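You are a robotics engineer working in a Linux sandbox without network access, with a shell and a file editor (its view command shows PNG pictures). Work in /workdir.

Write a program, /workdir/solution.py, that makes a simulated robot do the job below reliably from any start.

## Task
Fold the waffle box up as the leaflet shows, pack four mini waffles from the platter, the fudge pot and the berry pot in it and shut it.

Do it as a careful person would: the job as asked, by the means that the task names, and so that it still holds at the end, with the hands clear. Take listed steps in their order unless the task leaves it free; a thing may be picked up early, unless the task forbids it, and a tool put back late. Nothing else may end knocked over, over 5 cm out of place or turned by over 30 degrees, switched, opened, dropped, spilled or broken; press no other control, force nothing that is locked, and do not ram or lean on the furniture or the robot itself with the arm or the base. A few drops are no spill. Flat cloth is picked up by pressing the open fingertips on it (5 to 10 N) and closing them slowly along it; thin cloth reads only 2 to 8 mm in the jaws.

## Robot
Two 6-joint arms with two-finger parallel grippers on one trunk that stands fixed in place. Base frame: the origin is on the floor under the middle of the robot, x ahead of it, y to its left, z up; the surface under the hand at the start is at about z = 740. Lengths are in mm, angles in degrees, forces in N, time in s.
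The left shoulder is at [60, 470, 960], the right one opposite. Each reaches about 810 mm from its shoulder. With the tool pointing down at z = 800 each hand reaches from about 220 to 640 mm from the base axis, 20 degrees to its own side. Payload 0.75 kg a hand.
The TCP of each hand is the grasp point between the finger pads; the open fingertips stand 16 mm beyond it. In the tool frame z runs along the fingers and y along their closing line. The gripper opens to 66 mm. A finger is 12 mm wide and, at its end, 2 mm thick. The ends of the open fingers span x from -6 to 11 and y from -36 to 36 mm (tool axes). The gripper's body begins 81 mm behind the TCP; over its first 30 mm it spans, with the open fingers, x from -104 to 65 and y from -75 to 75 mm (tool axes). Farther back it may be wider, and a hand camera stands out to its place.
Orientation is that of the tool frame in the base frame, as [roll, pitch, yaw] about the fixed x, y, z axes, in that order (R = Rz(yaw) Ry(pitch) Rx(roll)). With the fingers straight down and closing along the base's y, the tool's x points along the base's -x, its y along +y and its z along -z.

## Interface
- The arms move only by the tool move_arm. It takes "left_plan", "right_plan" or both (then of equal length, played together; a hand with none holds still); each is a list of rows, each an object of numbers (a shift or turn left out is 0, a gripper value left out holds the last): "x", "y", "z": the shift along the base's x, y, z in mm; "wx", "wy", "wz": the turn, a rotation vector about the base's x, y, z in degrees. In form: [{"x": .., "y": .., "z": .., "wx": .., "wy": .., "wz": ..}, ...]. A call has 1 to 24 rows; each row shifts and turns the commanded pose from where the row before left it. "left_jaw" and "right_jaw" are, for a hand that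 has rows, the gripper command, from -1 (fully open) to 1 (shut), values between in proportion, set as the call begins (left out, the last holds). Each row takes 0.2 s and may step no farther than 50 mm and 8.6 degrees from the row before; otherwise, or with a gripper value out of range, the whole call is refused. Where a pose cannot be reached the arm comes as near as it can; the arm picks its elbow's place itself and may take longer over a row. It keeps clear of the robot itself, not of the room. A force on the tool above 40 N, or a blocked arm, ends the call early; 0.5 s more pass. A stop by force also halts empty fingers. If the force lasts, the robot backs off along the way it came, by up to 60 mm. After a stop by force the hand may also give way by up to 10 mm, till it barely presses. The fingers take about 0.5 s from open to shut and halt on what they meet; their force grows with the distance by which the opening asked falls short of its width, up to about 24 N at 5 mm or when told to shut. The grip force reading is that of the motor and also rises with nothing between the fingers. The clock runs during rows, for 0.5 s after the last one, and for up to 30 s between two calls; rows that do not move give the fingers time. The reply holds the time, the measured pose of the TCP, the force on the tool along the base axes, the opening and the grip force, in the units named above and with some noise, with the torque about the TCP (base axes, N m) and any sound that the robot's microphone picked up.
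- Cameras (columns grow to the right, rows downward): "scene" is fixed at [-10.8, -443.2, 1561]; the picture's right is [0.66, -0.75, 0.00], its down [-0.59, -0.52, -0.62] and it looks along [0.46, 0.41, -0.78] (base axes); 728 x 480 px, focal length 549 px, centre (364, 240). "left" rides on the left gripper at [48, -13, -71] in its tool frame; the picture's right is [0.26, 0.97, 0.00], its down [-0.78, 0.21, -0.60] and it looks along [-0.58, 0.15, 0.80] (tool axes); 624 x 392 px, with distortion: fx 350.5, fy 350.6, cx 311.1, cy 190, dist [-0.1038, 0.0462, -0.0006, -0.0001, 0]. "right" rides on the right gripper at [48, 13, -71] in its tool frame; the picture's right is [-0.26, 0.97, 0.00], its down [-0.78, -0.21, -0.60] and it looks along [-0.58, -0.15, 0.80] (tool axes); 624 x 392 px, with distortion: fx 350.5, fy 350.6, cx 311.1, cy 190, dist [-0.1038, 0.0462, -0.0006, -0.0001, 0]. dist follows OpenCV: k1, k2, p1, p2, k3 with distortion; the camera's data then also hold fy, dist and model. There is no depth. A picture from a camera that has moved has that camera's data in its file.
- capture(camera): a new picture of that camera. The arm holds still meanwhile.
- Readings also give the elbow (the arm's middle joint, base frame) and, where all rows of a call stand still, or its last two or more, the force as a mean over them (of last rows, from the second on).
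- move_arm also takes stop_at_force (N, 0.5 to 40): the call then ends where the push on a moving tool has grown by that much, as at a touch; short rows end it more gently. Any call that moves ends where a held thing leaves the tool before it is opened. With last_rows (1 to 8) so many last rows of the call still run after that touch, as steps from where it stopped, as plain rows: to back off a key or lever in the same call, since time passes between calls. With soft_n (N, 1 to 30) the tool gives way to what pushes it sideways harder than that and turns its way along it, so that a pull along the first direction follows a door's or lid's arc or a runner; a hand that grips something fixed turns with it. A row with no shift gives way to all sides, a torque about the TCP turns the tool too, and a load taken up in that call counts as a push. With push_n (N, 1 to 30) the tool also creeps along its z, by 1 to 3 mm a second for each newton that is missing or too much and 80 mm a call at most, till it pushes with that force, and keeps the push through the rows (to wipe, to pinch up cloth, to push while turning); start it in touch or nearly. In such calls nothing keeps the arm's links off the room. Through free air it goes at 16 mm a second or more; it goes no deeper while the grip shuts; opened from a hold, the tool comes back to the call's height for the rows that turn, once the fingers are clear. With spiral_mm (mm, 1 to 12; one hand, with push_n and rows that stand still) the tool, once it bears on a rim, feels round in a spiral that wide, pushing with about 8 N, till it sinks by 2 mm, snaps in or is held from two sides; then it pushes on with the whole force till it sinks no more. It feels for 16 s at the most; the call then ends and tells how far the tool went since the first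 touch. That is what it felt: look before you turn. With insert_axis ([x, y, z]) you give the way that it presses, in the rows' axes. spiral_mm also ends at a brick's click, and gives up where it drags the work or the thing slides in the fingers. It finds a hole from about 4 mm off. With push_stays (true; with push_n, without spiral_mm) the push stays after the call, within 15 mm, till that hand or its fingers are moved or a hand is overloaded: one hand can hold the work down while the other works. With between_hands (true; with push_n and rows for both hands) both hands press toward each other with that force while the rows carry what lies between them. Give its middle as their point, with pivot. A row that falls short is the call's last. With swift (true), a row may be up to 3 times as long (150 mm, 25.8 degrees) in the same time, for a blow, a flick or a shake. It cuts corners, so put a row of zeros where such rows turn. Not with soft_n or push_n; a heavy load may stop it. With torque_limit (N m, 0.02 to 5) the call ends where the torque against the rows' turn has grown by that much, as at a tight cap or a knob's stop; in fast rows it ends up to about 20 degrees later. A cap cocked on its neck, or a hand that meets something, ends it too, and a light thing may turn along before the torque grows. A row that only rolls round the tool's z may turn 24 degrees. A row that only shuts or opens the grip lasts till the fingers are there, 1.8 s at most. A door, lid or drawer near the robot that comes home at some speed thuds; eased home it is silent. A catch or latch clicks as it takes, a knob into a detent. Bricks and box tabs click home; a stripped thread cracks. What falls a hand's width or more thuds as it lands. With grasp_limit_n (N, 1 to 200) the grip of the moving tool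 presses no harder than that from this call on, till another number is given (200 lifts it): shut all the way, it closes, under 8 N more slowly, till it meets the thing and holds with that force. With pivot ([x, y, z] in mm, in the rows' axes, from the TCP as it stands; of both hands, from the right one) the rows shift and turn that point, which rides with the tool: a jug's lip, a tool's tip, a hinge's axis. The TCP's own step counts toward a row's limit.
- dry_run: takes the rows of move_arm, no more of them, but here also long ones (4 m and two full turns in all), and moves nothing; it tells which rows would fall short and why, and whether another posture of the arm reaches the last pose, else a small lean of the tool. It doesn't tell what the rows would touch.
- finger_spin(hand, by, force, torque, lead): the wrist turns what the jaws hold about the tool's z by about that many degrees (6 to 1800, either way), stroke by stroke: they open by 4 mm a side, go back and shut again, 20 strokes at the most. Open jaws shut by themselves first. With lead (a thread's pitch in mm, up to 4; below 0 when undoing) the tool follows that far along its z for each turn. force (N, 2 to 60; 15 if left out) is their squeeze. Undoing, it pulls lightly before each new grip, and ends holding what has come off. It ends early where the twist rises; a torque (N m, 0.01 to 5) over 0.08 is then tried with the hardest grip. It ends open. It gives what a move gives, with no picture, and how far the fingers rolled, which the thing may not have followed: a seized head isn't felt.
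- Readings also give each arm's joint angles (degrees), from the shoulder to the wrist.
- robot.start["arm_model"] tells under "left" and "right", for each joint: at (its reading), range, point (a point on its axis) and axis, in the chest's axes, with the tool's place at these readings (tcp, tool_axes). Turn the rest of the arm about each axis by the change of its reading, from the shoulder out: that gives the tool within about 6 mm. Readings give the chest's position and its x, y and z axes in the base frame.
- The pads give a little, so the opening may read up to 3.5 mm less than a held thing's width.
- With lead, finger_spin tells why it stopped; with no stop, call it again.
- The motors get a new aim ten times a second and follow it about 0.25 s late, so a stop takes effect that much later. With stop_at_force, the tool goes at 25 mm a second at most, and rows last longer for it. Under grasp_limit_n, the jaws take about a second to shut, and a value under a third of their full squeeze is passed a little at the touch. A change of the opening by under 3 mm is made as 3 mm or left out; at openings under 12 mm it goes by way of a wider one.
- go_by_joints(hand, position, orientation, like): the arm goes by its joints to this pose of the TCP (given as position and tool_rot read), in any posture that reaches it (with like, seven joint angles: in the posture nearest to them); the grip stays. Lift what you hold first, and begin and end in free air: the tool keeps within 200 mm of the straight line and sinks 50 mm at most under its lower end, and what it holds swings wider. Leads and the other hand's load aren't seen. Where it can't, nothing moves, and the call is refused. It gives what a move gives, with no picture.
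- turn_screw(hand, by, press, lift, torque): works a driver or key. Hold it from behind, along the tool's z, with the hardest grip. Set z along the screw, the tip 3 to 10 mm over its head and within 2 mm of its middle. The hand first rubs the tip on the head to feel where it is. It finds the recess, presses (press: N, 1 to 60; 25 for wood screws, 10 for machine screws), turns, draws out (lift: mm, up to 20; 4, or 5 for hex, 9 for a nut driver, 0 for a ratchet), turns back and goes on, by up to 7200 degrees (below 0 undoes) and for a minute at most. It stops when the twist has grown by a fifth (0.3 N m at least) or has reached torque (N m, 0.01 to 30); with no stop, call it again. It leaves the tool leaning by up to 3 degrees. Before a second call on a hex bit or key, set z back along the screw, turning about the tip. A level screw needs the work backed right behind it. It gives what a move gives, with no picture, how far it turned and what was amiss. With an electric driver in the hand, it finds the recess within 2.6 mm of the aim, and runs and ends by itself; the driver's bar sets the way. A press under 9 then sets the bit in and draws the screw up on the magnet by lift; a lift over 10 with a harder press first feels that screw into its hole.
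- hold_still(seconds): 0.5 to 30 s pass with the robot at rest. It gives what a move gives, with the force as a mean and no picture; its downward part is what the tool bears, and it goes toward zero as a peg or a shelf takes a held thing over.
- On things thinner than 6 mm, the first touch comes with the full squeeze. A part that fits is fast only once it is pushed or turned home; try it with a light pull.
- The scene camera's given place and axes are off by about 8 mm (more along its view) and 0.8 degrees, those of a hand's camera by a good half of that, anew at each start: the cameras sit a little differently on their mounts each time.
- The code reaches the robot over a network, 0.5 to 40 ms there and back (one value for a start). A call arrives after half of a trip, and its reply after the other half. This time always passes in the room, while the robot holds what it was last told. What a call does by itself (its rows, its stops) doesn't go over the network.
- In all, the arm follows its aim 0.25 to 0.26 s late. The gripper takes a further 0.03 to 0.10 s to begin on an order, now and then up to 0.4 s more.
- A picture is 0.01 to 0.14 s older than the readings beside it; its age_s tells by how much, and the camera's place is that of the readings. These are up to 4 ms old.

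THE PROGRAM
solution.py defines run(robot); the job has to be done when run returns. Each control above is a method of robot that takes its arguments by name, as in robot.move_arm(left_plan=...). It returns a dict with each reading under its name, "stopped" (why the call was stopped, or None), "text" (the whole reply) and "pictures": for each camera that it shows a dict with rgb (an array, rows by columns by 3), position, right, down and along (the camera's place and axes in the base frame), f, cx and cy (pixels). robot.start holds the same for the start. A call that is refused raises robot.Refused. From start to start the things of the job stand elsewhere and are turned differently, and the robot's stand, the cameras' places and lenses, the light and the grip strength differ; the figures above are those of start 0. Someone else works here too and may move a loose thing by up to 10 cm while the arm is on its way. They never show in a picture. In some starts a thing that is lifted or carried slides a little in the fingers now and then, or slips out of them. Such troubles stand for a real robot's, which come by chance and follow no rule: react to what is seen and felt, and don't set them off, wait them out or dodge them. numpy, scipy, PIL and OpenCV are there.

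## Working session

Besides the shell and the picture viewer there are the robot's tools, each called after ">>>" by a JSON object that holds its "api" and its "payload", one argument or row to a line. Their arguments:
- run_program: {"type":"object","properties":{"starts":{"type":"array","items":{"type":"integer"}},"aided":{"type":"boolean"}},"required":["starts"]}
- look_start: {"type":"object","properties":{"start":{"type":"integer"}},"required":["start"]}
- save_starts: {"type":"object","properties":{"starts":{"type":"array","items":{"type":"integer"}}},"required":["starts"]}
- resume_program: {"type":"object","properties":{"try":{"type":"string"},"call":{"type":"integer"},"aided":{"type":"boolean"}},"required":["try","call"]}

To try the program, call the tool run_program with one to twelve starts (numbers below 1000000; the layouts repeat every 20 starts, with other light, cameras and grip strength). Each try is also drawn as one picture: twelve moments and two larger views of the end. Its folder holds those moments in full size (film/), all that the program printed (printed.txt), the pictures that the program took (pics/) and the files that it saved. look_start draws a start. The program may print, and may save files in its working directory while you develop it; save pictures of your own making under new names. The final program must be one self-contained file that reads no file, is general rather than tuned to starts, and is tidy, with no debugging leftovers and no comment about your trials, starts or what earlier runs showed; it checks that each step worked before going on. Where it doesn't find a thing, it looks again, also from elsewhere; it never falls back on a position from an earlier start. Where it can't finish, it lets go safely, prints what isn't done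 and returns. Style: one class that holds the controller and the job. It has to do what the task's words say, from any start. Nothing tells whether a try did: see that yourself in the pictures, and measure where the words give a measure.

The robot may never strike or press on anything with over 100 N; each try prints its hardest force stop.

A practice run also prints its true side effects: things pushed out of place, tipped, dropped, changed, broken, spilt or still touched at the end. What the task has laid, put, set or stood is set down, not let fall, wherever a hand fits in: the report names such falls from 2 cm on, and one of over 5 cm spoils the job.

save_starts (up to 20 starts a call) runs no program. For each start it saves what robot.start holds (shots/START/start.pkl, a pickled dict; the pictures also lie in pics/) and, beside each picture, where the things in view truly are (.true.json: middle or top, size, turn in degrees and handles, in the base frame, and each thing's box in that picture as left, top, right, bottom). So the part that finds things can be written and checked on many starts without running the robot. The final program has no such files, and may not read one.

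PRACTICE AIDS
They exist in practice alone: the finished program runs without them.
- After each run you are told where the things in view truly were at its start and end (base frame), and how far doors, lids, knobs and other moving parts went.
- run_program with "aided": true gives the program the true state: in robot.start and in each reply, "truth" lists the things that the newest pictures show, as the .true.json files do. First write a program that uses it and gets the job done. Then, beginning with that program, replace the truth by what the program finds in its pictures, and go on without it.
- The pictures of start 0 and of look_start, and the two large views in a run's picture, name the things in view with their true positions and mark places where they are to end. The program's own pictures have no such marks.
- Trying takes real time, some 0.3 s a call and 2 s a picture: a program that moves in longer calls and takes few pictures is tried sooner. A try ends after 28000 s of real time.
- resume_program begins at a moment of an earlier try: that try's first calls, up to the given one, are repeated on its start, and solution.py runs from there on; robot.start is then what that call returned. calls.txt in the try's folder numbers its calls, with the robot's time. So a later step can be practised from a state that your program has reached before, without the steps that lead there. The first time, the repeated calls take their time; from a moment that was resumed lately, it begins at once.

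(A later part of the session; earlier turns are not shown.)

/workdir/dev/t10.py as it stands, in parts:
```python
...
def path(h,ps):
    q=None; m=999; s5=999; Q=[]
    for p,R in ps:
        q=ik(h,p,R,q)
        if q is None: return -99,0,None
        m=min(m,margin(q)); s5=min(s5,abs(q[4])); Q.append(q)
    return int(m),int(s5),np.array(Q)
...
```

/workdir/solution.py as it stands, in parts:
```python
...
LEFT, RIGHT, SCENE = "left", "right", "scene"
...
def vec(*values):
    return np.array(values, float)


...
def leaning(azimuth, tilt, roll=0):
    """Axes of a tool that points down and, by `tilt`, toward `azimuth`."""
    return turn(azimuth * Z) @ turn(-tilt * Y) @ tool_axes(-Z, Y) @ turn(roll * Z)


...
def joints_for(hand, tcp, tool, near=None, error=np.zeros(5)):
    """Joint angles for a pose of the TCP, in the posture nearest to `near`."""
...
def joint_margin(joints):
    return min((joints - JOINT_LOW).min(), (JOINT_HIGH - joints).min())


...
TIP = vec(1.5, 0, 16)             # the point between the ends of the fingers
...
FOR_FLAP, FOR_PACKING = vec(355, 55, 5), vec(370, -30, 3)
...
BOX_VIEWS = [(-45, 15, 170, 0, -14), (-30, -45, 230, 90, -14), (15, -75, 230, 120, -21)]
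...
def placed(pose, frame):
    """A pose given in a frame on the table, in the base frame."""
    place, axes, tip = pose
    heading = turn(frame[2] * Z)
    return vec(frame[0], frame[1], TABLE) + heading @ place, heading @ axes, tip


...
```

```bash
cd /workdir; cat src/e_ctl.py src/h_run.py
```

```text
class WaffleBoxJob:
    """Drives the arms, follows the box by eye, and does the job step by step.

    Whatever goes wrong in a step is raised as RuntimeError; `attempt` then frees the hands,
    looks again and repeats the step from the state that the box is in.
    """

    def __init__(self, robot):
        self.robot, self.reply = robot, robot.start
        self.state = np.zeros(STATE_SIZE)
        self.folds = dict.fromkeys(CARD.names, 0.0)
        self.palettes = dict.fromkeys((SCENE, *HANDS), USUAL_PALETTE)
        self.arms, self.sounds = {}, []
        self.floor_held, self.tray_frame, self.load, self.packed = False, None, None, None

    # --------------------------------------------------------------------------- readings

    @property
    def box(self):
        return self.state[BOX].copy()

    def error(self, hand):
        return self.state[ERRORS[hand]]

    def gap(self, hand):
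        return self.reply[f"{hand}_finger_gap"]

    def read_joints(self, hand):
        return np.delete(self.reply[f"{hand}_joint angles"], 2)

    def read_pose(self, hand):
        tool = Rotation.from_euler("xyz", self.reply[f"{hand}_tool_rot"], degrees=True)
        return vec(*self.reply[f"{hand}_position"]), tool.as_matrix()

    def true_joints(self, hand):
        """The joints' true angles; the tool's pose is read more finely than they are."""
        coarse = self.read_joints(hand)
        fine = joints_for(hand, *self.read_pose(hand), coarse)
        return (fine if np.abs(fine - coarse).max() < 0.3 else coarse) + self.error(hand)[5:11]

    def aim(self, hand, tip=TIP):
        """The pose that the hand is aiming at, in the base frame."""
        arm = linkage(hand, self.arms[hand].aim, self.error(hand))
        return arm.tcp + arm.tool @ tip, arm.tool, tip

    def lag(self, hand):
        """From the fingertips to where they are meant to be, in the base frame."""
        arm = linkage(hand, self.true_joints(hand), self.error(hand))
        return self.aim(hand)[0] - arm.tcp - arm.tool @ TIP

    # ------------------------------------------------------------------------ arm control

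    def order_for(self, hand):
        """The pose to command so that the soft, sticky joints come to rest at the aim."""
        arm = self.arms[hand]
        weight = weight_torques(hand, arm.aim)
        ordered = linkage(hand, arm.strained - self.error(hand)[5:11] - SAG * weight + arm.bias
                          + arm.sense * (PLAY + PLAY_PER_LOAD * np.abs(weight)))
        return ordered.tcp, ordered.tool

    def call(self, control, **options):
        """Use one of the robot's controls; returns why it ended early, if it did."""
        self.reply = control(**options)
        self.sounds += re.findall(r"\w+", self.reply.get("heard") or "")
        return self.reply["stopped"] or "a move fell short" * ("out of reach" in self.reply["text"])

    def restate(self):
        """Give both orders as poses: rows only tell changes, and any stop resets both hands."""
        for _ in range(3):
            stopped = False
            for hand, arm in self.arms.items():
                tcp, tool = arm.order
                angles = Rotation.from_matrix(tool).as_euler("xyz", degrees=True)
                try:
                    stopped |= bool(self.call(
                        self.robot.go_by_joints, hand=hand, position=tcp.tolist(),
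                        orientation=angles.tolist(), like=np.insert(arm.aim, 2, 0).tolist()))
                except self.robot.Refused:
                    arm.order = self.read_pose(hand)
            if not stopped:
                return

    def take_over(self, postures):
        """Begin to control the arms afresh, at these joint angles."""
        for hand, joints in postures.items():
            self.arms[hand] = SimpleNamespace(aim=joints, strained=joints, sense=np.zeros(6),
                                              bias=np.zeros(6), push=np.zeros(3), tip=TIP)
            self.arms[hand].order = self.order_for(hand)
        self.restate()

    def carry_on(self, stop):
        """After a stop: go on if card has only sprung off a finger, else give the step up."""
        if self.load or "left the tool" not in stop:
            self.take_over({hand: self.true_joints(hand) for hand in HANDS})
            raise RuntimeError(stop)
        self.restate()

    def orders_along(self, hand, path, push):
        """The poses to command along a path of joint angles while the push changes to `push`."""
        arm = self.arms[hand]
        orders = [arm.order]
        for joints, force in zip(path, steps(arm.push, push, len(path))):
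            strained = joints + GIVE * push_torques(hand, joints, force, arm.tip)
            change = strained - arm.strained
            arm.sense = np.where(np.abs(change) > 0.01, np.sign(change), arm.sense)
            arm.bias = arm.bias * np.exp(-np.abs(change) / 3)
            arm.aim, arm.strained, arm.push = joints, strained, force
            (tcp, tool), (last_tcp, last_tool) = self.order_for(hand), arm.order
            shift, spin = tcp - last_tcp, turn_between(last_tool, tool)
            part = 1 / max(1, np.linalg.norm(shift) / 49, np.linalg.norm(spin) / 8.5)
            arm.order = last_tcp + part * shift, turn(part * spin) @ last_tool
            orders.append(arm.order)
        return orders

    def play(self, paths, gaps=None, pushes=None, grip=None):
        """Run equally long joint paths; `pushes` are forces that the hands are to end with."""
        for hand, path in paths.items():
            if min(map(joint_margin, path)) < 1:
                raise RuntimeError(f"a pose is beyond the {hand} arm's joints")
        options = {f"{hand}_jaw": float(np.clip(1 - gap / 33, -1, 1))
                   for hand, gap in (gaps or {}).items() if gap is not None}
        if grip:
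            options["grasp_limit_n"] = grip
        orders = {hand: self.orders_along(hand, path, (pushes or {}).get(hand, self.arms[hand].push))
                  for hand, path in paths.items()}
        done, count = 0, max(map(len, paths.values()))
        while done < count:
            for hand, poses in orders.items():
                part = poses[done:done + 25]
                options[f"{hand}_plan"] = [
                    dict(zip(("x", "y", "z", "wx", "wy", "wz"),
                             np.r_[b[0] - a[0], turn_between(a[1], b[1])].tolist()))
                    for a, b in zip(part, part[1:])]
            stop = self.call(self.robot.move_arm, **options)
            row = re.search(r"row (\d+)", stop)
            done = min(count, done + (int(row.group(1)) if row else 24))
            for hand, poses in orders.items():
                self.arms[hand].order = poses[done]
            if stop:
                self.carry_on(stop)

    def follow(self, ways, speed=25, spin=6, rows=1, **options):
        """Move the hands together, in straight lines, through poses in the base frame."""
        paths = {hand: [self.arms[hand].aim] for hand in ways}
        last = {hand: self.aim(hand) for hand in ways}
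        for poses in zip(*ways.values()):
            legs, count = {}, rows
            for hand, (place, axes, tip) in zip(ways, poses):
                from_place, from_axes, from_tip = last[hand]
                start = from_place + from_axes @ (tip - from_tip)
                legs[hand] = start, place - start, from_axes, turn_between(from_axes, axes), tip
                travel = np.linalg.norm(place - axes @ tip - start + from_axes @ tip)
                count = max(count, travel / speed, np.linalg.norm(legs[hand][3]) / spin)
                last[hand], self.arms[hand].tip = (place, axes, tip), tip
            for hand, (start, shift, from_axes, turning, tip) in legs.items():
                for part in steps(0, 1, int(np.ceil(count))):
                    tool = turn(part * turning) @ from_axes
                    paths[hand].append(joints_for(hand, start + part * shift - tool @ tip, tool,
                                                  paths[hand][-1], self.error(hand)))
        self.play({hand: path[1:] for hand, path in paths.items()}, **options)

    def move(self, hand, *poses, frame=None, gap=None, push=None, **options):
        """Move one hand through poses in the box's frame; with none, it stays where it is."""
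        frame = self.box if frame is None else frame
        way = [placed(pose, frame) for pose in poses] or [self.aim(hand, self.arms[hand].tip)]
        pushes = {} if push is None else {hand: turn(frame[2] * Z) @ push}
        self.follow({hand: way}, gaps={hand: gap}, pushes=pushes, **options)

    def joints_at(self, hand, pose, frame=None):
        place, axes, tip = placed(pose, self.box if frame is None else frame)
        return joints_for(hand, place - axes @ tip, axes, None, self.error(hand))

    def swing(self, hand, pose, frame=None, gap=None):
        """Go to a pose through free air, by the joints."""
        start, end = self.arms[hand].aim, self.joints_at(hand, pose, frame)
        fine = [linkage(hand, joints) for joints in np.linspace(start, end, 13)]
        count = 12 * max(max(np.linalg.norm(b.tcp - a.tcp) / 35,
                             np.linalg.norm(turn_between(a.tool, b.tool)) / 7.5)
                         for a, b in zip(fine, fine[1:]))
        self.arms[hand].tip = pose[2]
        self.play({hand: [*steps(start, end, int(count) + 1), end]}, {hand: gap}, {hand: 0 * Z})
        if np.linalg.norm(self.lag(hand)) > 7:
            self.restate()

    def settle(self, hand, tolerance=0.8, rounds=4):
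        """Trim away what the friction leaves between the hand and its aim."""
        arm = self.arms[hand]
        for _ in range(rounds):
            if np.linalg.norm(self.lag(hand)) <= tolerance:
                break
            miss = arm.aim - self.true_joints(hand)
            matters, onward = np.abs(miss) * LEVER > 0.3, np.sign(miss) == arm.sense
            arm.bias = np.where(matters, np.where(onward, arm.bias + miss, arm.bias / 2), arm.bias)
            arm.sense = np.where(matters, np.sign(miss), arm.sense)
            self.play({hand: [arm.aim]})

    def shift(self, hand, distance, **options):
        """Move the hand by a distance in the base frame."""
        place, axes, tip = self.aim(hand)
        self.follow({hand: [(place + distance, axes, tip)]}, **options)

    def wait(self, seconds):
        if stop := self.call(self.robot.hold_still, seconds=seconds):
            self.carry_on(stop)

    def park(self, hand):
        self.swing(hand, PARKED[hand], BASE, OPEN)

    # ---------------------------------------------------------------------------- looking

    def picture(self, name):
        raw = self.robot.capture(camera=name)["pictures"][name]
        axes = Rotation.from_matrix(np.column_stack([raw["right"], raw["down"], raw["along"]]))
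        picture = SimpleNamespace(
            name=name, eye=vec(*raw["position"]), axes=axes.as_matrix(), tone=tones(raw["rgb"]),
            focal=vec(raw["f"], raw.get("fy", raw["f"])), centre=vec(raw["cx"], raw["cy"]),
            distortion=raw.get("dist", np.zeros(5)))
        if name != SCENE:
            picture.joints = self.read_joints(name)
            hide_fingers(picture, self.gap(name))
        table, warmth = self.palettes[name] = palette(picture, self.palettes[name])
        picture.tone = ((picture.tone - table) / vec(warmth, warmth, 1)).astype(np.float32)
        return picture

    def view(self, name):
        return aimed(self.picture(name), self.state)

    def fit_box(self, pictures, start, scans):
        """Fit the box near `start`; `scans` names the folds in doubt and their ranges."""
        spread = np.zeros(STATE_SIZE)
        spread[BOX], spread[FOLDS], spread[FOLD["floor"]] = (20, 20, 6), 1.5, 0
        state = fit_outline(pictures, start, start, spread, (20, 14, 9, 6, 4), scans)
        expected = start.copy()
        for name, (low, high) in scans.items():
            trials = np.tile(state, (int((high - low) / 3) + 1, 1))
            trials[:, FOLD[name]] = angles = np.linspace(low, high, len(trials))
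            scores = [np.subtract(*agreement(pictures, trial)) for trial in trials]
            state = trials[np.argmax(scores - 0.05 * np.abs(angles - self.folds[name]))]
            expected[FOLD[name]], spread[FOLD[name]] = state[FOLD[name]], 6
        state = fit_outline(pictures, state, expected, spread, (5, 4, 3, 2))
        return state, *agreement(pictures, state)

    def look(self, *hands, scans=None):
        """Find the box anew with the scene camera and the cameras of these hands."""
        pictures, scans = [self.picture(name) for name in (SCENE, *hands)], scans or {}
        start = self.state.copy()
        start[FOLDS] = list(self.folds.values())
        fit = self.fit_box(pictures, start, scans)
        if fit[1] < 60 or fit[2] > 0.15 * fit[1]:
            start = search_table(pictures[0], start, start[2] + np.arange(-40, 41, 5))
            fit = max(fit, self.fit_box(pictures, start, scans), key=lambda f: f[1] - f[2])
        state, confirmed, denied = fit
        if confirmed < 30 or denied > 0.4 * confirmed:
            raise RuntimeError("the box is not seen as it should be")
        self.state = state
        self.folds.update({name: state[FOLD[name]] for name in scans})
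        return aimed(pictures[-1], state)

    def calibrate(self):
        """Find the flat blank, and from many views of it the errors of arms and cameras."""
        spread = np.zeros(STATE_SIZE)
        spread[BOX], spread[ERRORS[SCENE]] = (30, 30, 10), (8, 8, 12, 0.8, 0.8, 0.8)
        pictures = [self.picture(SCENE)]
        self.state[BOX] = 450, 50, 0
        start = search_table(pictures[0], self.state, np.arange(-90, 91, 5))
        self.state = fit_outline(pictures, start, start, spread, (15, 10, 6, 4))
        for hand in HANDS:
            spread[ERRORS[hand]] = [3] * 3 + [0.6] * 2 + [1, 0.6, 0.6, 3, 2, 3] + [4] * 3 + [0.5] * 3
            for y, azimuth, tilt, roll, distance in VIEWS[hand]:
                pose = view_pose(hand, y * Y, leaning(azimuth - self.box[2], tilt, roll), distance)
                if self.reaches(hand, pose):
                    self.swing(hand, pose, gap=OPEN)
                    pictures.append(self.picture(hand))
            self.park(hand)
        expected = np.zeros(STATE_SIZE)
        expected[BOX] = self.box
        state = fit_outline(pictures, self.state, expected, spread, (40, 30, 22, 15, 10, 6, 4, 3, 2, 2))
        counts = [agreement([picture], state) for picture in pictures]
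        if len(pictures) < 11 or any(denied > 10 + 0.6 * confirmed for confirmed, denied in counts):
            raise RuntimeError("the views of the blank do not agree")
        self.state = state

    def reaches(self, hand, *poses, frame=None, margin=3):
        try:
            return all(joint_margin(self.joints_at(hand, pose, frame)) > margin for pose in poses)
        except RuntimeError:
            return False

    def approach(self, hand, pose, gap, scans=None):
        """Hover at a pose and look; follow the box if it turns out to lie elsewhere."""
        for _ in range(3):
            before = self.box
            self.swing(hand, pose, gap=gap)
            camera = self.look(hand, scans=scans)
            if self.is_at(before, 20, 8):
                return camera
        raise RuntimeError("the box does not stay in its place")

    def is_at(self, frame, distance, angle):
        off = self.box - frame
        return np.hypot(*off[:2]) <= distance and abs(off[2]) <= angle

    # --------------------------------------------------------------------------- the job

    def put_load_back(self):
        thing = self.load
        if thing and self.holds(thing.kind):
            self.shift(RIGHT, (TABLE + CARRIED + thing.kind.hold - self.aim(RIGHT)[0][2]) * Z, speed=15)
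            self.move(RIGHT, holding_pose(thing.kind, CARRIED), frame=thing.frame, speed=20)
            self.lower_load(thing.frame, thing.height)

    def let_go(self):
        """Free the hands, the one that holds the box last, and take them out of the way."""
        moves = [lambda hand: self.move(hand, push=0 * Z, rows=2),
                 lambda hand: self.move(hand, gap=min(OPEN, max(25, self.gap(hand) + 14)), rows=4),
                 lambda hand: self.shift(hand, -70 * self.aim(hand)[1][:, 2], speed=10),
                 lambda hand: self.shift(hand, max(0, TABLE + 200 - self.aim(hand)[0][2]) * Z),
                 self.park]
        with suppress(RuntimeError):
            self.put_load_back()
        self.load = self.packed = None
        for hand in (RIGHT, LEFT) if self.tray_frame is None else (LEFT, RIGHT):
            for move in moves:
                with suppress(RuntimeError):
                    move(hand)
        self.floor_held, self.tray_frame = False, None

    def plan(self):
        """The leaflet's steps: what each is called, what does it, and the folds that it moves."""
        lid = {"back wall": (0, 92), "lid": (-15, 96)}
        plan = [("find the blank", self.calibrate, None)]
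        for sx, which in SIDES.items():
            plan.append((f"fold the {which} side up", partial(self.fold_side, sx),
                         {f"{which} side": (0, 100)}))
        for sx in (1, -1):
            plan.append((f"fold the {SIDES[sx]} front ear in", partial(self.fold_ear, sx, -1), {}))
        plan += [("raise the front wall", self.raise_front, FRONT_SCANS),
                 ("roll the inner wall over", self.roll_inner_wall,
                  {**FRONT_SCANS, "inner wall": (-10, 130)})]
        for sx, which in SIDES.items():
            plan.append((f"fold the {which} back ear in", partial(self.fold_ear, sx, 1), {}))
        plan.append(("raise the back wall", self.raise_back_wall, lid))
        for sx, which in SIDES.items():
            plan.append((f"fold the {which} wing in", partial(self.fold_wing, sx),
                         {**lid, f"{which} wing": (-20, 100)}))
        plan.append(("fold the flap in", self.fold_flap, {**lid, "flap": (-30, 90)}))
        for count, kind in enumerate((kind for kind in GOODS for _ in kind.slots), 1):
            plan.append((f"pack a {kind.name}", partial(self.pack, count), lid))
        return plan + [("shut the box", self.shut, lid)]

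    def attempt(self, name, step, scans):
        for count in range(TRIES):
            try:
                if count and scans is not None:
                    self.look(scans=scans)
                step()
                return True
            except RuntimeError as trouble:
                print(f"While trying to {name}: {trouble}.")
                self.let_go()
        return False

    def begin(self):
        self.take_over({hand: self.joints_at(hand, PARKED[hand], BASE) for hand in HANDS})

    def run(self):
        self.begin()
        plan = self.plan()
        while plan and self.attempt(*plan[0]):
            plan.pop(0)
        if plan:
            print("Not done: " + "; ".join(name for name, _, _ in plan) + ".")
        else:
            for hand in HANDS:
                self.park(hand)
            print("The box is folded, packed and shut.")
```

```bash
cd /workdir; cat src/f_fold.py; cat dev/hooks.py
```

```text
    # -------------------------------------------------------------------- moving the box

    def drag_blank(self, goal, slack=1):
        """Slide the open blank over the table under the fingertips of both hands."""
        grips = {LEFT: (vec(-30, 190, 0), -45, 10), RIGHT: (vec(-30, -110, 0), 50, 25)}

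        def poses(frame, height):
            return {hand: [placed((place + height * Z, leaning(azimuth - frame[2], tilt),
                                   vec(7, 0, 16)), frame)]
                    for hand, (place, azimuth, tilt) in grips.items()}

        for _ in range(4):
            if self.is_at(goal, 10 * slack, 3 * slack):
                return
            for hand, (place, azimuth, tilt) in grips.items():
                self.swing(hand, (place + 80 * Z, leaning(azimuth - self.box[2], tilt), TIP), gap=SHUT)
            self.look()
            start, end = self.box, self.box + 1.1 * (goal - self.box)
            self.follow(poses(start, 12))
            self.follow(poses(start, 4), speed=4)
            self.follow(poses(start, 4), pushes=dict.fromkeys(HANDS, -10 * Z), rows=3)
            pulls = {hand: 4.5 * unit(poses(end, 4)[hand][0][0] - poses(start, 4)[hand][0][0]) - 10 * Z
                     for hand in HANDS}
            self.follow(poses(start, 4), pushes=pulls, rows=2)
            way = [poses(frame, 4) for frame in steps(start, end, 4)]
            self.follow({hand: [step[hand][0] for step in way] for hand in HANDS}, speed=10)
            self.follow(poses(end, 4), pushes=dict.fromkeys(HANDS, 0 * Z), rows=2)
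            self.follow(poses(end, 80), gaps=dict.fromkeys(HANDS, OPEN))
            self.state[BOX] = goal
            self.park(RIGHT)
            self.look(LEFT)
        raise RuntimeError("the blank does not come to its place")

    def carry(self, hand, pose, start, goal):
        """Slide the box over the table by a wall that the hand holds."""
        self.follow({hand: [placed(pose, frame) for frame in steps(start, goal, 5)]},
                    speed=12, spin=3, pushes={hand: 0 * Z})
        self.state[BOX] += goal - start

    def clamp(self, hand, thickness=2):
        """Shut the jaws on card and make sure that it is between them."""
        self.move(hand, gap=SHUT, grip=FULL_GRIP, rows=5)
        self.check_hold(hand, thickness)

    def check_hold(self, hand, thickness=2):
        if not 0.5 * thickness < self.gap(hand) < thickness + 3:
            raise RuntimeError(f"the {hand} hand does not hold the card")

    def hold_floor(self):
        """Press the box's floor onto the table with the left hand's open fingers."""
        def pose(height):
            return vec(0, 58, height), leaning(-90, 37, 180), vec(-6, 0, 16)

        if self.floor_held:
            return
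        if self.folds["front wall"] < 10:
            self.drag_blank(FOR_FRONT, 2)
        self.approach(LEFT, pose(68), OPEN)
        self.move(LEFT, pose(11))
        self.move(LEFT, pose(3), speed=4)
        self.move(LEFT, push=-20 * Z, rows=4)
        self.floor_held = True

    def lift_off(self, hand, height=70):
        self.move(hand, push=0 * Z, rows=2)
        self.shift(hand, height * Z)

    def fetch_tray(self):
        """Pull the tray by its near side to where the right hand reaches it."""
        def pose(height):
            return wall_pose(-SIDE_HINGE * X, -X, 90, height)

        self.approach(LEFT, pose(100), 24, self.lid_scans())
        self.move(LEFT, pose(70))
        self.settle(LEFT)
        self.move(LEFT, pose(32))
        self.clamp(LEFT)
        self.carry(LEFT, pose(32.5), self.box, FOR_FLAP)
        self.move(LEFT, gap=24, rows=3)
        self.move(LEFT, pose(150))
        self.park(LEFT)

    def hold_tray(self):
        """Take the finished front wall in the right hand."""
        if not self.reaches(RIGHT, tray_pose(25), tray_pose(95)):
            self.fetch_tray()
        self.approach(RIGHT, tray_pose(95), 40, self.lid_scans())
        self.tray_frame = self.box
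        self.move(RIGHT, tray_pose(25))
        self.settle(RIGHT)
        self.clamp(RIGHT, 8.4)

    def bring_tray(self, goal, slack=1):
        """Slide the tray to a place by its front wall and press it onto the table there."""
        if self.tray_frame is None:
            self.hold_tray()
        for _ in range(2):
            if not self.is_at(goal, 8 * slack, 4 * slack):
                self.move(RIGHT, push=0 * Z, rows=2)
                start, self.tray_frame = self.tray_frame, self.tray_frame + goal - self.box
                self.carry(RIGHT, tray_pose(25.5), start, self.tray_frame)
                self.look(LEFT, scans=self.lid_scans())
        self.move(RIGHT, tray_pose(25), frame=self.tray_frame, push=-11 * Z, rows=4)

    def lid_scans(self):
        return {"back wall": (0, 92)} if self.folds["back wall"] > 0 else {}

    def leave_tray_at(self, goal):
        if self.tray_frame is not None or not self.is_at(goal, 25, 10):
            self.bring_tray(goal)
            self.move(RIGHT, push=0 * Z, rows=2)
            self.move(RIGHT, gap=32, rows=3)
            self.move(RIGHT, tray_pose(100), frame=self.tray_frame)
            self.tray_frame = None

    # --------------------------------------------------------------------------- folding

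    def crease(self, hand, panel, hinge, out, length, angle):
        """Pinch a flat panel, which is too thin to be taken hold of, till it stands at `angle`."""
        for count in range(6):
            if self.folds[panel] < angle:
                self.pinch_up(hand, panel, hinge, out, length, count == 0 and self.folds[panel] < 6)
        if self.folds[panel] < angle - 4:
            raise RuntimeError(f"the {panel} does not lift off the table")

    def pinch_up(self, hand, panel, hinge, out, length, flat):
        """Press one fingertip down inside a hinge and lift the panel's edge with the other."""
        level, tilt = -2.6, 25 if flat else 37
        inside = 8.5 if self.folds[panel] < 14 or length > WALL else 6
        landing = min(inside, 60 - length)

        def pose(height, angle, gap, inside=inside):
            return pinch_pose(hinge, out, inside, height, angle, gap)

        self.move(hand, pose(9, level, OPEN, landing), gap=OPEN)
        self.settle(hand)
        self.move(hand, pose(4.5, level, OPEN, landing), pose(3, level, OPEN), speed=3)
        self.move(hand, push=-18 * Z, rows=4)
        span = inside + length * cos(self.folds[panel])
        self.move(hand, pose(3, level, span), gap=span - 8, grip=10 if flat else 14, rows=5)
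        span = self.gap(hand)
        self.move(hand, *[pose(3, angle, span) for angle in steps(level, tilt, 8)], spin=2.5,
                  push=(-16 if flat else -12) * Z)
        if not flat:
            self.wait(8)
        span = min(OPEN, self.gap(hand) + 5)
        self.move(hand, pose(3, tilt - 4, span), pose(3, tilt - 8, span), pose(4, tilt - 8, span),
                  gap=span, grip=FULL_GRIP, push=0 * Z, spin=4)
        self.move(hand, *[pose(7, angle, OPEN) for angle in np.linspace(tilt - 8, 0, 4)],
                  pose(45, 0, OPEN), gap=OPEN, spin=5)
        self.folds[panel] += 10
        self.look(hand, scans={panel: (0, 60)})

    def take_side(self, hinge, out, angle, bite):
        """Close the upright jaws on the last `bite` mm of a leaning side, which sets it upright.

        The edge sticks to the outer pad, so the hand has to rise with it. Returns how far
        from the hinge the fingertips end."""
        def pose(span, gap):
            slope, radius = atan(bite, span), WALL - np.hypot(bite, span)
            return pinch_pose(hinge, out, 2 * sin(slope) - radius * cos(slope),
                              3 + radius * sin(slope), 0, gap)

        span = bite * cos(angle) / sin(angle)
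        wide = min(OPEN, span + 30)
        astride = pose(span, wide if span > 20 else span + 3)
        self.move(LEFT, backed(astride, 45), gap=wide)
        self.move(LEFT, backed(astride, 5))
        self.settle(LEFT)
        self.move(LEFT, astride, speed=3)
        self.move(LEFT, pose(span, span + 3), gap=max(13, span + 5), rows=3)
        self.move(LEFT, gap=SHUT, grip=18, rows=4)
        self.move(LEFT, *[pose(span, span + 3) for span in steps(span, 0, 6)], rows=3)
        self.move(LEFT, wall_pose(hinge, out, 90, WALL - bite + 1), rows=3)
        self.clamp(LEFT)
        return WALL - bite + 1

    def bend_side(self, sx, hinge):
        """Bend a side so far in that it springs back to upright.

        A low side needs a deep bite, and then the gripper's body limits the bend."""
        panel, out = f"{SIDES[sx]} side", sx * X
        angle = self.folds[panel]
        bite, limit = (min(WALL * sin(angle), 27), 135) if angle < 65 else (19, 145)
        radius = self.take_side(hinge, out, angle, bite)

        def pose(fold):
            return wall_pose(hinge, out, fold, radius)

        self.carry(LEFT, pose(90), self.box, FOR_FRONT if sx > 0 else FOR_SIDES)
        self.move(LEFT, *map(pose, steps(90, limit, 7)), push=-5 * Z, spin=4)
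        self.check_hold(LEFT)
        self.wait(30 if limit > 140 else 12)
        self.move(LEFT, *map(pose, steps(limit, 88, 7)), push=0 * Z, spin=5)
        self.move(LEFT, gap=30, rows=3)
        self.move(LEFT, backed(pose(88), 65), gap=44)
        self.folds[panel] = 0.595 * limit
        if limit > 140:
            self.folds.update({f"{SIDES[sx]} {end} ear": -7 for end in ENDS.values()})
        self.look(LEFT, scans={panel: (20, 100)})

    def fold_side(self, sx):
        panel, hinge = f"{SIDES[sx]} side", vec(sx * SIDE_HINGE, 70, 0)
        if self.folds[panel] < 45:
            self.drag_blank(FOR_SIDES, 1 if sx < 0 else 3)
        self.approach(LEFT, pinch_pose(hinge, sx * X, 6, 75, 0, OPEN), OPEN, {panel: (0, 95)})
        self.crease(LEFT, panel, hinge, sx * X, WALL, 27)
        for _ in range(3):
            if 23 <= self.folds[panel] < 84:
                self.bend_side(sx, hinge)
        if self.folds[panel] < 80:
            raise RuntimeError(f"the {panel} does not stand")

    def fold_ear(self, sx, sy):
        """Take an ear from above and turn it so far in that it springs back to square."""
        panel, hand = f"{SIDES[sx]} {ENDS[sy]} ear", LEFT if sy > 0 else RIGHT

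        def pose(angle, height=33):
            return ear_pose(sx, sy, angle, height)

        def measure(expected):
            camera = self.approach(hand, pose(max(-6, expected), 100), 44)
            seen = ear_angle(sx, sy, camera, self.state)
            self.folds[panel] = expected if seen is None else max(-6, seen)
            return self.folds[panel]

        if hand == RIGHT:
            self.hold_floor()
        else:
            self.bring_tray(FOR_FRONT, 3)
        start = measure(self.folds[panel])
        self.move(hand, pose(start, 70), pose(start))
        self.settle(hand)
        self.folds[panel] = (start + 45) % 120
        self.clamp(hand)
        self.move(hand, *map(pose, steps(start, 147, 12)))
        self.check_hold(hand)
        self.folds[panel] = 87
        self.wait(30)
        self.move(hand, *map(pose, steps(147, 88, 4)), spin=7)
        self.move(hand, gap=22, rows=3)
        self.move(hand, pose(88, 100))
        if measure(87) < 78:
            raise RuntimeError(f"the {panel} springs back too far")

    def raise_front(self):
        """Crease the top of the front wall, then lift the wall by the card beyond that crease."""
        hinge = -147.6 * Y

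        def lifting(wall, top, tilt):
            return profile_pose(on_front_flap(wall, top, 32), 90 + tilt, -33)

        self.hold_floor()
        self.approach(RIGHT, pinch_pose(hinge, -Y, 6, 75, 0, OPEN), OPEN, {"wall top": (0, 60)})
        self.crease(RIGHT, "wall top", hinge, -Y, WALL_TOP + INNER_WALL, 20)
        self.move(RIGHT, *[profile_pose(vec(0, y, z), 90 + tilt, -33)
                           for y, z, tilt in ((-200, 60, 15), (-213, 45, 35), (-210, 14, 45))])
        self.move(RIGHT, profile_pose(vec(0, -185, 9), 135, -33), speed=8)
        for wall, top, tilt in ((0, 42, 45), (20, 44, 45), (45, 44, 45), (70, 44, 42),
                                (89, 44, 35), (90, 65, 30), (90, 85, 22), (90, 100, 15)):
            self.move(RIGHT, lifting(wall, top, tilt), speed=6,
                      push=(1.5 if wall < 80 else 3.5) * heading(90 - wall - top))
        self.wait(15)
        self.move(RIGHT, *[lifting(wall, top, 30) for wall, top in ((85, 85), (75, 70), (60, 60), (45, 55))],
                  push=0 * Z, speed=8)
        self.move(RIGHT, profile_pose(vec(0, -75, 116), 115, 33), profile_pose(vec(0, -145, 116), 115, 33))
        self.folds.update({"front wall": 52, "wall top": 56, "inner wall": 5})
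        self.look(RIGHT, scans=FRONT_SCANS)
        if self.folds["front wall"] < 35:
            raise RuntimeError("the front wall does not stay up")

    def roll_inner_wall(self):
        """Roll the inner wall over the ears, squeeze it home and click its tabs into the floor."""
        def inner(place, tilt, gap):
            return profile_pose(place, 90 + tilt, gap / 2)

        def outer(y, z, gap, slope=90):
            return profile_pose(vec(0, y, z), slope, -gap / 2)

        self.hold_floor()
        self.swing(RIGHT, inner(vec(0, -145, 116), 25, OPEN), gap=OPEN)
        self.move(RIGHT, inner(vec(0, -140, 82), 25, OPEN))
        for wall, top in ((60, 55), (88, 65), (90, 92)):
            self.move(RIGHT, inner(on_front_flap(wall, top, 45), 25, OPEN), speed=6,
                      push=(1.5 if wall < 80 else 3) * heading(90 - wall - top))
        gap = 51
        self.move(RIGHT, inner(vec(0, -51, 52), 10, gap), gap=gap, rows=4, spin=4)
        for dip in (12, 24, 36, 46, 55, 63, 69):
            place = vec(0, -89.9, 52.4) + (40 + dip / 30) * heading(-dip) + HALF_CARD * heading(90 - dip)
            self.move(RIGHT, inner(place, max(0, 10 - dip / 3), place[1] + 98.5), gap=gap,
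                      push=-5 * Z, rows=3, spin=4)
            self.settle(RIGHT, 2, 1)
            gap = place[1] + 98.5
        self.move(RIGHT, outer(-98.5, 10, gap), gap=gap, rows=3)
        self.move(RIGHT, outer(-98.2, 10, 10), gap=SHUT, grip=FULL_GRIP, push=0 * Z, rows=3)
        for _ in range(4):
            self.move(RIGHT, outer(-98.2, 10, 10, 96), outer(-98.2, 10, 10), rows=8)
            if self.gap(RIGHT) < 9.5:
                break
        for grip in (12, 8, 5, 3, 2):
            self.move(RIGHT, gap=SHUT, grip=grip, rows=8)
        self.move(RIGHT, outer(-98.2, 8, 10), push=-8 * Z, rows=5)
        self.move(RIGHT, gap=33, rows=10)
        self.move(RIGHT, outer(-108, 20, 33), outer(-108, 80, 33), push=0 * Z, grip=FULL_GRIP)

        def on_top(height):
            return vec(0, -92, height), leaning(90, 0), vec(3.5, 0, 16)

        self.move(RIGHT, on_top(75), on_top(62), gap=OPEN)
        self.settle(RIGHT)
        self.move(RIGHT, on_top(57), speed=3)
        self.move(RIGHT, on_top(55), push=-15 * Z, rows=5)
        self.lift_off(RIGHT, 45)
        if "click" not in self.sounds:
            raise RuntimeError("the tabs did not click")
        self.folds.update({"front wall": 90, "wall top": 86, "inner wall": 94})
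        for which in SIDES.values():
            self.folds.update({f"{which} side": 90, f"{which} front ear": 90})
        self.lift_off(LEFT, 90)
        self.floor_held = False

    def raise_back_wall(self):
        """Tip the tray so that the flap comes off the table, and raise wall and lid by it."""
        self.swing(LEFT, profile_pose(vec(0, 380, 200), 60), gap=OPEN)
        self.bring_tray(FOR_BACK)
        self.swing(LEFT, backed(flap_pose(11.5, 0, 14, 20), 80), gap=OPEN)
        self.move(RIGHT, push=0 * Z, rows=2)
        self.move(RIGHT, tray_pose(25, 15), frame=self.tray_frame, spin=2.5)
        self.move(LEFT, flap_pose(11.5, 0, 14, 20))
        self.settle(LEFT)
        self.clamp(LEFT)
        tilts = (10, 5, 0)
        self.follow({LEFT: [placed(flap_pose(rise, 0, tilt), self.box) for rise, tilt in zip((20, 28, 36), tilts)],
                     RIGHT: [placed(tray_pose(25, tilt), self.tray_frame) for tilt in tilts]}, spin=3)
        self.move(RIGHT, push=-10 * Z, rows=4)
        self.move(LEFT, *[flap_pose(rise, 0) for rise in steps(36, 97, 8)], spin=5)
        self.check_hold(LEFT)
        self.wait(30)
        self.move(LEFT, *[flap_pose(rise, 0) for rise in steps(97, 40, 6)], spin=5)
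        self.move(LEFT, gap=OPEN, rows=3)
        self.move(LEFT, backed(flap_pose(38, 0), 80))
        self.folds["back wall"] = 35
        self.look(LEFT, scans={"back wall": (0, 70), "lid": (-15, 15)})
        if self.lid_rise() < 22:
            raise RuntimeError("the back wall does not stay up")

    def lid_rise(self):
        """The slope of the line from the back hinge to the wings' middle."""
        wall = self.folds["back wall"]
        end = WALL * heading(wall) + 147 * heading(wall + self.folds["lid"])
        return atan(end[2], end[1])

    def fold_wing(self, sx):
        """Take a wing in the air and roll it so far in that it springs back to square."""
        panel = f"{SIDES[sx]} wing"
        self.bring_tray(FOR_FLAP if sx > 0 else FOR_BACK)
        self.approach(LEFT, backed(wing_pose(sx, self.lid_rise(), 0), 85), OPEN,
                      {"back wall": (10, 70), panel: (-20, 100)})
        rise, start = self.lid_rise(), self.folds[panel]
        held = min(rise, 33) if sx > 0 else rise
        self.move(LEFT, backed(wing_pose(sx, rise, start), 70), wing_pose(sx, rise, start))
        self.settle(LEFT)
        self.clamp(LEFT)
        for low, high in ((start, 90), (90, 130), (130, 156)):
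            self.move(LEFT, *[wing_pose(sx, held, fold) for fold in steps(low, high, 6)])
        self.check_hold(LEFT)
        self.wait(30)
        self.move(LEFT, *[wing_pose(sx, held, fold) for fold in steps(156, 92, 6)])
        self.move(LEFT, wing_pose(sx, rise, 92), gap=25, rows=3)
        self.move(LEFT, backed(wing_pose(sx, rise, 92), 80))
        self.folds[panel] = 89
        self.swing(LEFT, profile_pose(vec(45 * sx, 260, 260), 80, lean=-25), gap=OPEN)
        self.look(LEFT, scans={"back wall": (10, 70), panel: (0, 100), "flap": (-30, 30)})
        if self.folds[panel] < 83:
            raise RuntimeError(f"the {panel} springs back too far")

    def fold_flap(self):
        self.bring_tray(FOR_FLAP)
        rise, start = self.lid_rise(), self.folds["flap"]
        self.swing(LEFT, backed(flap_pose(rise, start), 70), gap=OPEN)
        self.move(LEFT, flap_pose(rise, start))
        self.settle(LEFT)
        self.clamp(LEFT)
        self.move(LEFT, *[flap_pose(45, fold) for fold in np.linspace(0, 105, 11)], spin=5)
        self.check_hold(LEFT)
        self.wait(15)
        self.move(LEFT, *[flap_pose(45, fold) for fold in steps(105, 62, 5)])
        self.move(LEFT, flap_pose(42, 62), gap=25, rows=3)
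        self.move(LEFT, backed(flap_pose(42, 62), 80))
        self.folds["flap"] = 61
        self.look(LEFT, scans={"back wall": (10, 70), "flap": (0, 90)})
        self.park(LEFT)
        if self.folds["flap"] < 45:
            raise RuntimeError("the flap springs back too far")



# ======================================================================= development hooks
import pickle, os, traceback, zlib
np.set_printoptions(precision=1, suppress=True, linewidth=200)
TRUE_NAME = {'near side':'left side','far side':'right side','near front ear':'left front ear','far front ear':'right front ear','near back ear':'left back ear','far back ear':'right back ear','near wing':'left lid wing','far wing':'right lid wing','flap':'lid flap'}
SHORT = {'near side':'N','far side':'F','near front ear':'Nfe','far front ear':'Ffe','near back ear':'Nbe','far back ear':'Fbe','near wing':'Nw','far wing':'Fw','flap':'flap','front wall':'fw','wall top':'top','inner wall':'in','back wall':'bw','lid':'lid'}
class Spy:
    def __init__(c, robot): c._r=robot; c.n=0; c.Refused=robot.Refused; c.start=robot.start; c.truth={}; c.raw=None; c.t=0; c.things=[]
    def __getattr__(c, k):
        f=getattr(c._r,k)
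        def g(**kw):
            c.n+=1
            try: r=f(**kw)
            except c.Refused as e: log('REFUSED',k,str(e)[:150]); raise
            c.t=r.get('t',c.t)
            if k=='capture':
                c.raw=r['pictures'][kw['camera']]; c.things=r.get('truth') or []
                for t in c.things: c.truth[t['name'].replace('waffle box ','')]=t
            if r.get('stopped'): log(f'  #{c.n} STOP',r['stopped'][:80])
            if 'out of reach' in r.get('text',''): log(f'  #{c.n} SHORT',[l[:300] for l in r['text'].splitlines() if 'out of reach' in l])
            if r.get('heard'): log(f'  #{c.n} HEARD',r['heard'])
            return r
        return g
def log(*a,to=('log.txt','trace.txt')):
    for n in to:
        with open(n,'a') as f: print(*a,file=f)
class Dev(WaffleBoxJob):
    gauge=np.zeros(2)
    def picture(self, name):
        p=super().picture(name); r=self.robot
        rec={k:v for k,v in vars(p).items() if k!='tone'}; rec.update(n=r.n,palette=self.palettes[name],gap=None if name==SCENE else self.gap(name),truth=r.things)
        self.shots.append(rec)
        with open('shots.pkl','ab') as f: pickle.dump(dict(rec,state=self.state,by=[f.name for f in traceback.extract_stack() if f.name not in('picture','view','<listcomp>')][-1]),f)
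        return p
    def versus(self):
        T=self.robot.truth; b=T.get('waffle box'); out=''
        if b: out+='d(%.1f %.1f %.1f|%d)'%(*(self.box-[*b['centre'][:2],b['yaw']]),b['tilt'])
        for n,s in SHORT.items():
            t=T.get(TRUE_NAME.get(n,n),{}).get('now'); e=self.state[FOLD[n]]
            if t is not None and (abs(t-self.told.get(n,0))>2.5 or abs(t-e)>4): out+=f' {s}={t:.0f}/{e:.0f}'; self.told[n]=t
        return out
    def fit_box(self,*a):
        r=super().fit_box(*a); self.fits.append('%d:%d'%r[1:]); return r
    def look(self,*hands,scans=None):
        self.robot.truth={}; self.shots=[]; self.fits=[]; before=(self.state.copy(),dict(self.folds))
        try: return super().look(*hands,scans=scans)
        finally:
            log(f'  #{self.robot.n} t{self.robot.t:.0f} look {"".join(h[0] for h in hands)} (%.0f %.0f %.0f)'%tuple(self.box),self.versus(),*self.fits,self.held() if self.load else '')
            self.mark(f'n{self.robot.n}')
            with open('looks.pkl','ab') as f: pickle.dump(dict(n=self.robot.n,shots=self.shots,before=before,scans=scans,state=self.state,truth=self.robot.truth),f)
    def peek(self,tag='',cam=SCENE):
        self.robot.truth={}; self.robot.capture(camera=cam); T=self.robot.truth; b=T.get('waffle box')
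        log(f'  #{self.robot.n} peek',tag,b and (b['centre'][:2],b['yaw'],b['tilt']),' '.join(f"{s}={T[TRUE_NAME.get(n,n)]['now']:.0f}" for n,s in SHORT.items() if abs(T.get(TRUE_NAME.get(n,n),{}).get('now',0))>2))
    def calibrate(self):
        self.shots=[]
        try: super().calibrate()
        finally:
            log('  cal',self.versus(),self.error(LEFT),self.error(RIGHT),self.state[ERRORS[SCENE]])
            pickle.dump(self.shots,open(f'cal{self.robot.n}.pkl','wb'))
    def rep(self,hand,tag=''):
        a=linkage(hand,self.true_joints(hand),self.error(hand)); B=turn(-self.box[2]*Z); g=self.gap(hand)
        tips=[B@(a.tcp+a.tool@(TIP+k*g/2*Y)-vec(*self.box[:2],TABLE)) for k in (1,-1)]
        I=lambda v,f='%.1f':','.join(f%x for x in v)
        log(f'    #{self.robot.n}',tag,hand[0],*map(I,tips[:1+(g>9)]),'g',g,'%.0f'%self.reply[hand+'_finger_force'],'F',I(B@self.reply[hand+'_contact_force'],'%.0f'),'lag',I(B@self.lag(hand),'%.0f'),to=['trace.txt'])
    def play(self,paths,*a,**k):
        try: return super().play(paths,*a,**k)
        finally:
            f=[f for f in traceback.extract_stack() if f.name not in('play','follow','move','swing','shift','clamp','settle')][-1]
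            if getattr(self,'quiet',None) is not None: self.quiet.append(self.reply['right_contact_force'][2])
            else:
                for h in paths: self.rep(h,f'{f.name}:{f.lineno}')
            if getattr(self,'trace',None): self.peek(cam=SCENE if self.trace is True else self.trace)
    def check_hold(self,hand,thickness=2):
        log(f'  #{self.robot.n} hold {hand[0]} gap',self.gap(hand),'lag',turn(-self.box[2]*Z)@self.lag(hand)); super().check_hold(hand,thickness)
    def logged(self,step):
        def f():
            try: step()
            except RuntimeError as e: log('ERR',*[f'{f.name}:{f.lineno}' for f in traceback.extract_tb(e.__traceback__)[1:]],str(e)[:90]); raise
        return f
    def goods_truth(self):
        return ' '.join(t['name'][0]+'(%.0f %.0f %.0f|%.0f %d)'%(*self.in_box_frame(vec(*t['centre'][:2])+self.gauge),t['centre'][2]-740,wrap(t['yaw']-self.box[2],90),t['tilt']) for t in self.robot.things if 'mini' in t['name'] or 'pot' in t['name'])
    def say(self,things): return ' '.join(t.kind.name[0]+'(%.0f %.0f|%.0f)'%(*self.in_box_frame(t.frame),wrap(t.frame[2]-self.box[2],90)) for t in things)
    def look_in_box(self,n):
        r=super().look_in_box(n); b=self.robot.truth.get('waffle box')
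        if b: self.gauge=self.box[:2]-b['centre'][:2]
        log('    in box',self.say(r)); log('      true',self.goods_truth()); return r
    def seek(self,kind):
        r=super().seek(kind); log(f'    #{self.robot.n} seek',self.say(r)); log('      true',self.goods_truth(),to=['trace.txt']); return r
    def pick_up(self,thing,az):
        super().pick_up(thing,az); log(f'    #{self.robot.n} pick',self.say([thing]),'az %.0f'%az,'h',thing.height,self.gap(RIGHT))
    def sight(self,thing,camera,within):
        look=thing.kind.outside; seen=fit_thing(look,thing.frame,thing.height,camera,likeness(look,camera))
        log(f'    #{self.robot.n} sight',seen and (seen.frame-thing.frame)[:2],to=['trace.txt']); return super().sight(thing,camera,within)
    def feel_down(self,pose,frame):
        self.quiet=[]
        try: r=None; r=super().feel_down(pose,frame); return r
        finally: q=self.quiet; self.quiet=None; log(f'    #{self.robot.n} felt',r if r is None else '%.1f'%r,'F',*q); self.rep(RIGHT,'felt')
    def held(self):
        a=linkage(RIGHT,self.true_joints(RIGHT),self.error(RIGHT)); tip=a.tcp+a.tool@vec(3.5,0,16)
        T=[t for t in self.robot.things if 'mini' in t['name'] or 'pot' in t['name']]
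        if not T: return ''
        t=min(T,key=lambda t:np.linalg.norm(vec(*t['centre'])-tip))
        return ' held(%.0f %.0f %.0f|%d) g%.0f'%(*((vec(*t['centre'])+np.r_[self.gauge,0]-tip)@turn(self.box[2]*Z)),t['tilt'],self.gap(RIGHT))
    def put_down(self,slot):
        if EXTRA.get((self.no,'put')) and not getattr(self,'faked',0): self.faked=1; self.state[0]+=8
        super().put_down(slot); log(f'    #{self.robot.n} put',slot[:2],'held at',self.goods_truth(),to=['trace.txt']); log('    put',slot[:2],to=['log.txt'])
    def mark(self,i):
        pickle.dump(({k:v for k,v in vars(self).items() if k not in('robot','shots','reply','no','trace')},{k:v for k,v in self.reply.items() if k!='pictures'},self.robot.n),open(f'mark{i}.pkl','wb'))
def run(robot):
    job=Dev(Spy(robot)); job.told={}; job.shots=[]; first=0
    job.no=int(re.findall(r'start(\d+)',os.getcwd())[-1]); RESUME=RESUMES.get(job.no); log('clock',__import__('time').strftime('%H:%M:%S'))
    if RESUME:
        first=RESUME[1]; d,job.reply,job.robot.n=pickle.load(open(f'/workdir/runs/{RESUME[0]}/mark{first}.pkl','rb')); vars(job).update(d)
    else: job.begin()
    plan=job.plan(); job.trace=None
    if isinstance(first,str):
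        job.folds.update({n:job.state[FOLD[n]] for n in CARD.names})
        try: first=trial(job)
        except Exception as e: log(*[f'{f.name}:{f.lineno}' for f in traceback.extract_tb(e.__traceback__)],repr(e)[:90]); print('FAILED',repr(e)[:90]); first=None
        if first is None: job.mark(f'n{job.robot.n}'); job.peek('end'); return
    for i in range(first,min(len(plan),LAST+1)):
        job.mark(i); log(f'== {i} #{job.robot.n} t{job.robot.t:.0f}',plan[i][0])
        try:
            if (job.no,i) in EXTRA: log('EXTRA'); EXTRA[job.no,i](job)
            if not job.attempt(plan[i][0],job.logged(plan[i][1]),plan[i][2]): print('GAVE UP',i,plan[i][0]); log('GAVE UP'); break
        except Exception as e:
            log(*[f'{f.name}:{f.lineno}' for f in traceback.extract_tb(e.__traceback__)],repr(e)[:90]); print('FAILED',i,plan[i][0],repr(e)[:90]); break
    else: job.mark(i+1); log(f'== {i+1} #{job.robot.n} end'); print('done')
    job.peek('end')
```

```bash
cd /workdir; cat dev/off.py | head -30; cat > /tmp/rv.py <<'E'
import sys; sys.path.insert(0,'/workdir/dev')
exec(open('/workdir/solution.py').read().split('# ======================================================================= dev')[0])
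import itertools
for v in BOX_VIEWS:
    x,y,z,az,t=v
    worst=99;bad=0;n=0
    for d in itertools.product((-25,0,25),(-25,0,25),(-10,0,10)):
        fr=FOR_PACKING+vec(*d)
        if np.hypot(*d[:2])>26: fr=FOR_PACKING+vec(d[0]*.7,d[1]*.7,d[2])
        place,axes,tip=placed((vec(x,y,z),leaning(az,t),TIP),fr); n+=1
        try: worst=min(worst,joint_margin(joints_for(RIGHT,place-axes@tip,axes,None)))
        except RuntimeError: bad+=1; print('  bad',d)
    print(v,worst,bad,n)
E
python3 /tmp/rv.py
```

```text
# offline helpers for the real program
import sys,pickle,json,glob,time
sys.path.insert(0,'/workdir/dev')
import numpy as np
np.set_printoptions(precision=2,suppress=True,linewidth=200)
for f in sorted(glob.glob('/workdir/src/[a-d]_*.py')): exec(compile(open(f).read(),f,'exec'))
def mk(name,raw,joints=None,gap=66,last={}):
    p=SimpleNamespace(name=name,eye=vec(*raw['position']),axes=Rotation.from_matrix(np.column_stack([raw[k] for k in ('right','down','along')])).as_matrix(),focal=vec(raw['f'],raw.get('fy',raw['f'])),centre=vec(raw['cx'],raw['cy']),distortion=vec(*raw.get('dist',(0,)*5)),joints=joints,rgb=raw['rgb'])
    t=p.tone=tones(raw['rgb'])
    if name!='scene': hide_fingers(p,gap)
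    table,warm=palette(p,USUAL_PALETTE); p.tone=((t-table)/vec(warm,warm,1)).astype(np.float32); p.warm=warm
    return p
def overlay(p,state,scale=1):
    cam=aimed(p,state); im=p.rgb.copy(); card=posed_card(state)
    if scale!=1: im=cv2.resize(im,None,fx=scale,fy=scale,interpolation=cv2.INTER_CUBIC)
    for u in project(cam,card.rim):
        if abs(u).max()<3000: cv2.circle(im,tuple(int(v) for v in ((u+.5)*scale-.5)*8),6,(255,0,0),-1,cv2.LINE_AA,3)
    return im
def show(ims,cols=3,out='/tmp/m.png'):
    from PIL import Image
    h=max(i.shape[0] for i in ims); w=max(i.shape[1] for i in ims); W=np.zeros((h*((len(ims)+cols-1)//cols),w*cols,3),np.uint8)
    for k,i in enumerate(ims): W[k//cols*h:k//cols*h+i.shape[0],k%cols*w:k%cols*w+i.shape[1]]=i
    Image.fromarray(W).save(out)
from PIL import Image
def load_shot(run,rec,files=None):
    """rebuild a picture from a hooks record"""
    fs=files or sorted(glob.glob(f'/workdir/runs/{run}/pics/*_{rec["name"]}.json'))
    lines=[l.split() for l in open(f'/workdir/runs/{run}/calls.txt')]
    caps=[int(l[0]) for l in lines if l[-1]=='capture' and l[0].isdigit()]
    allp=[f for f in sorted(glob.glob(f'/workdir/runs/{run}/pics/*.png'),key=lambda f:int(f.split('/')[-1].split('_')[0])) if not f.split('/')[-1].startswith('000_')]
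(-45, 15, 170, 0, -14) 13.641641850153846 0 27
(-30, -45, 230, 90, -14) 11.248623029781427 0 27
(15, -75, 230, 120, -21) 19.19167778884821 0 27
```

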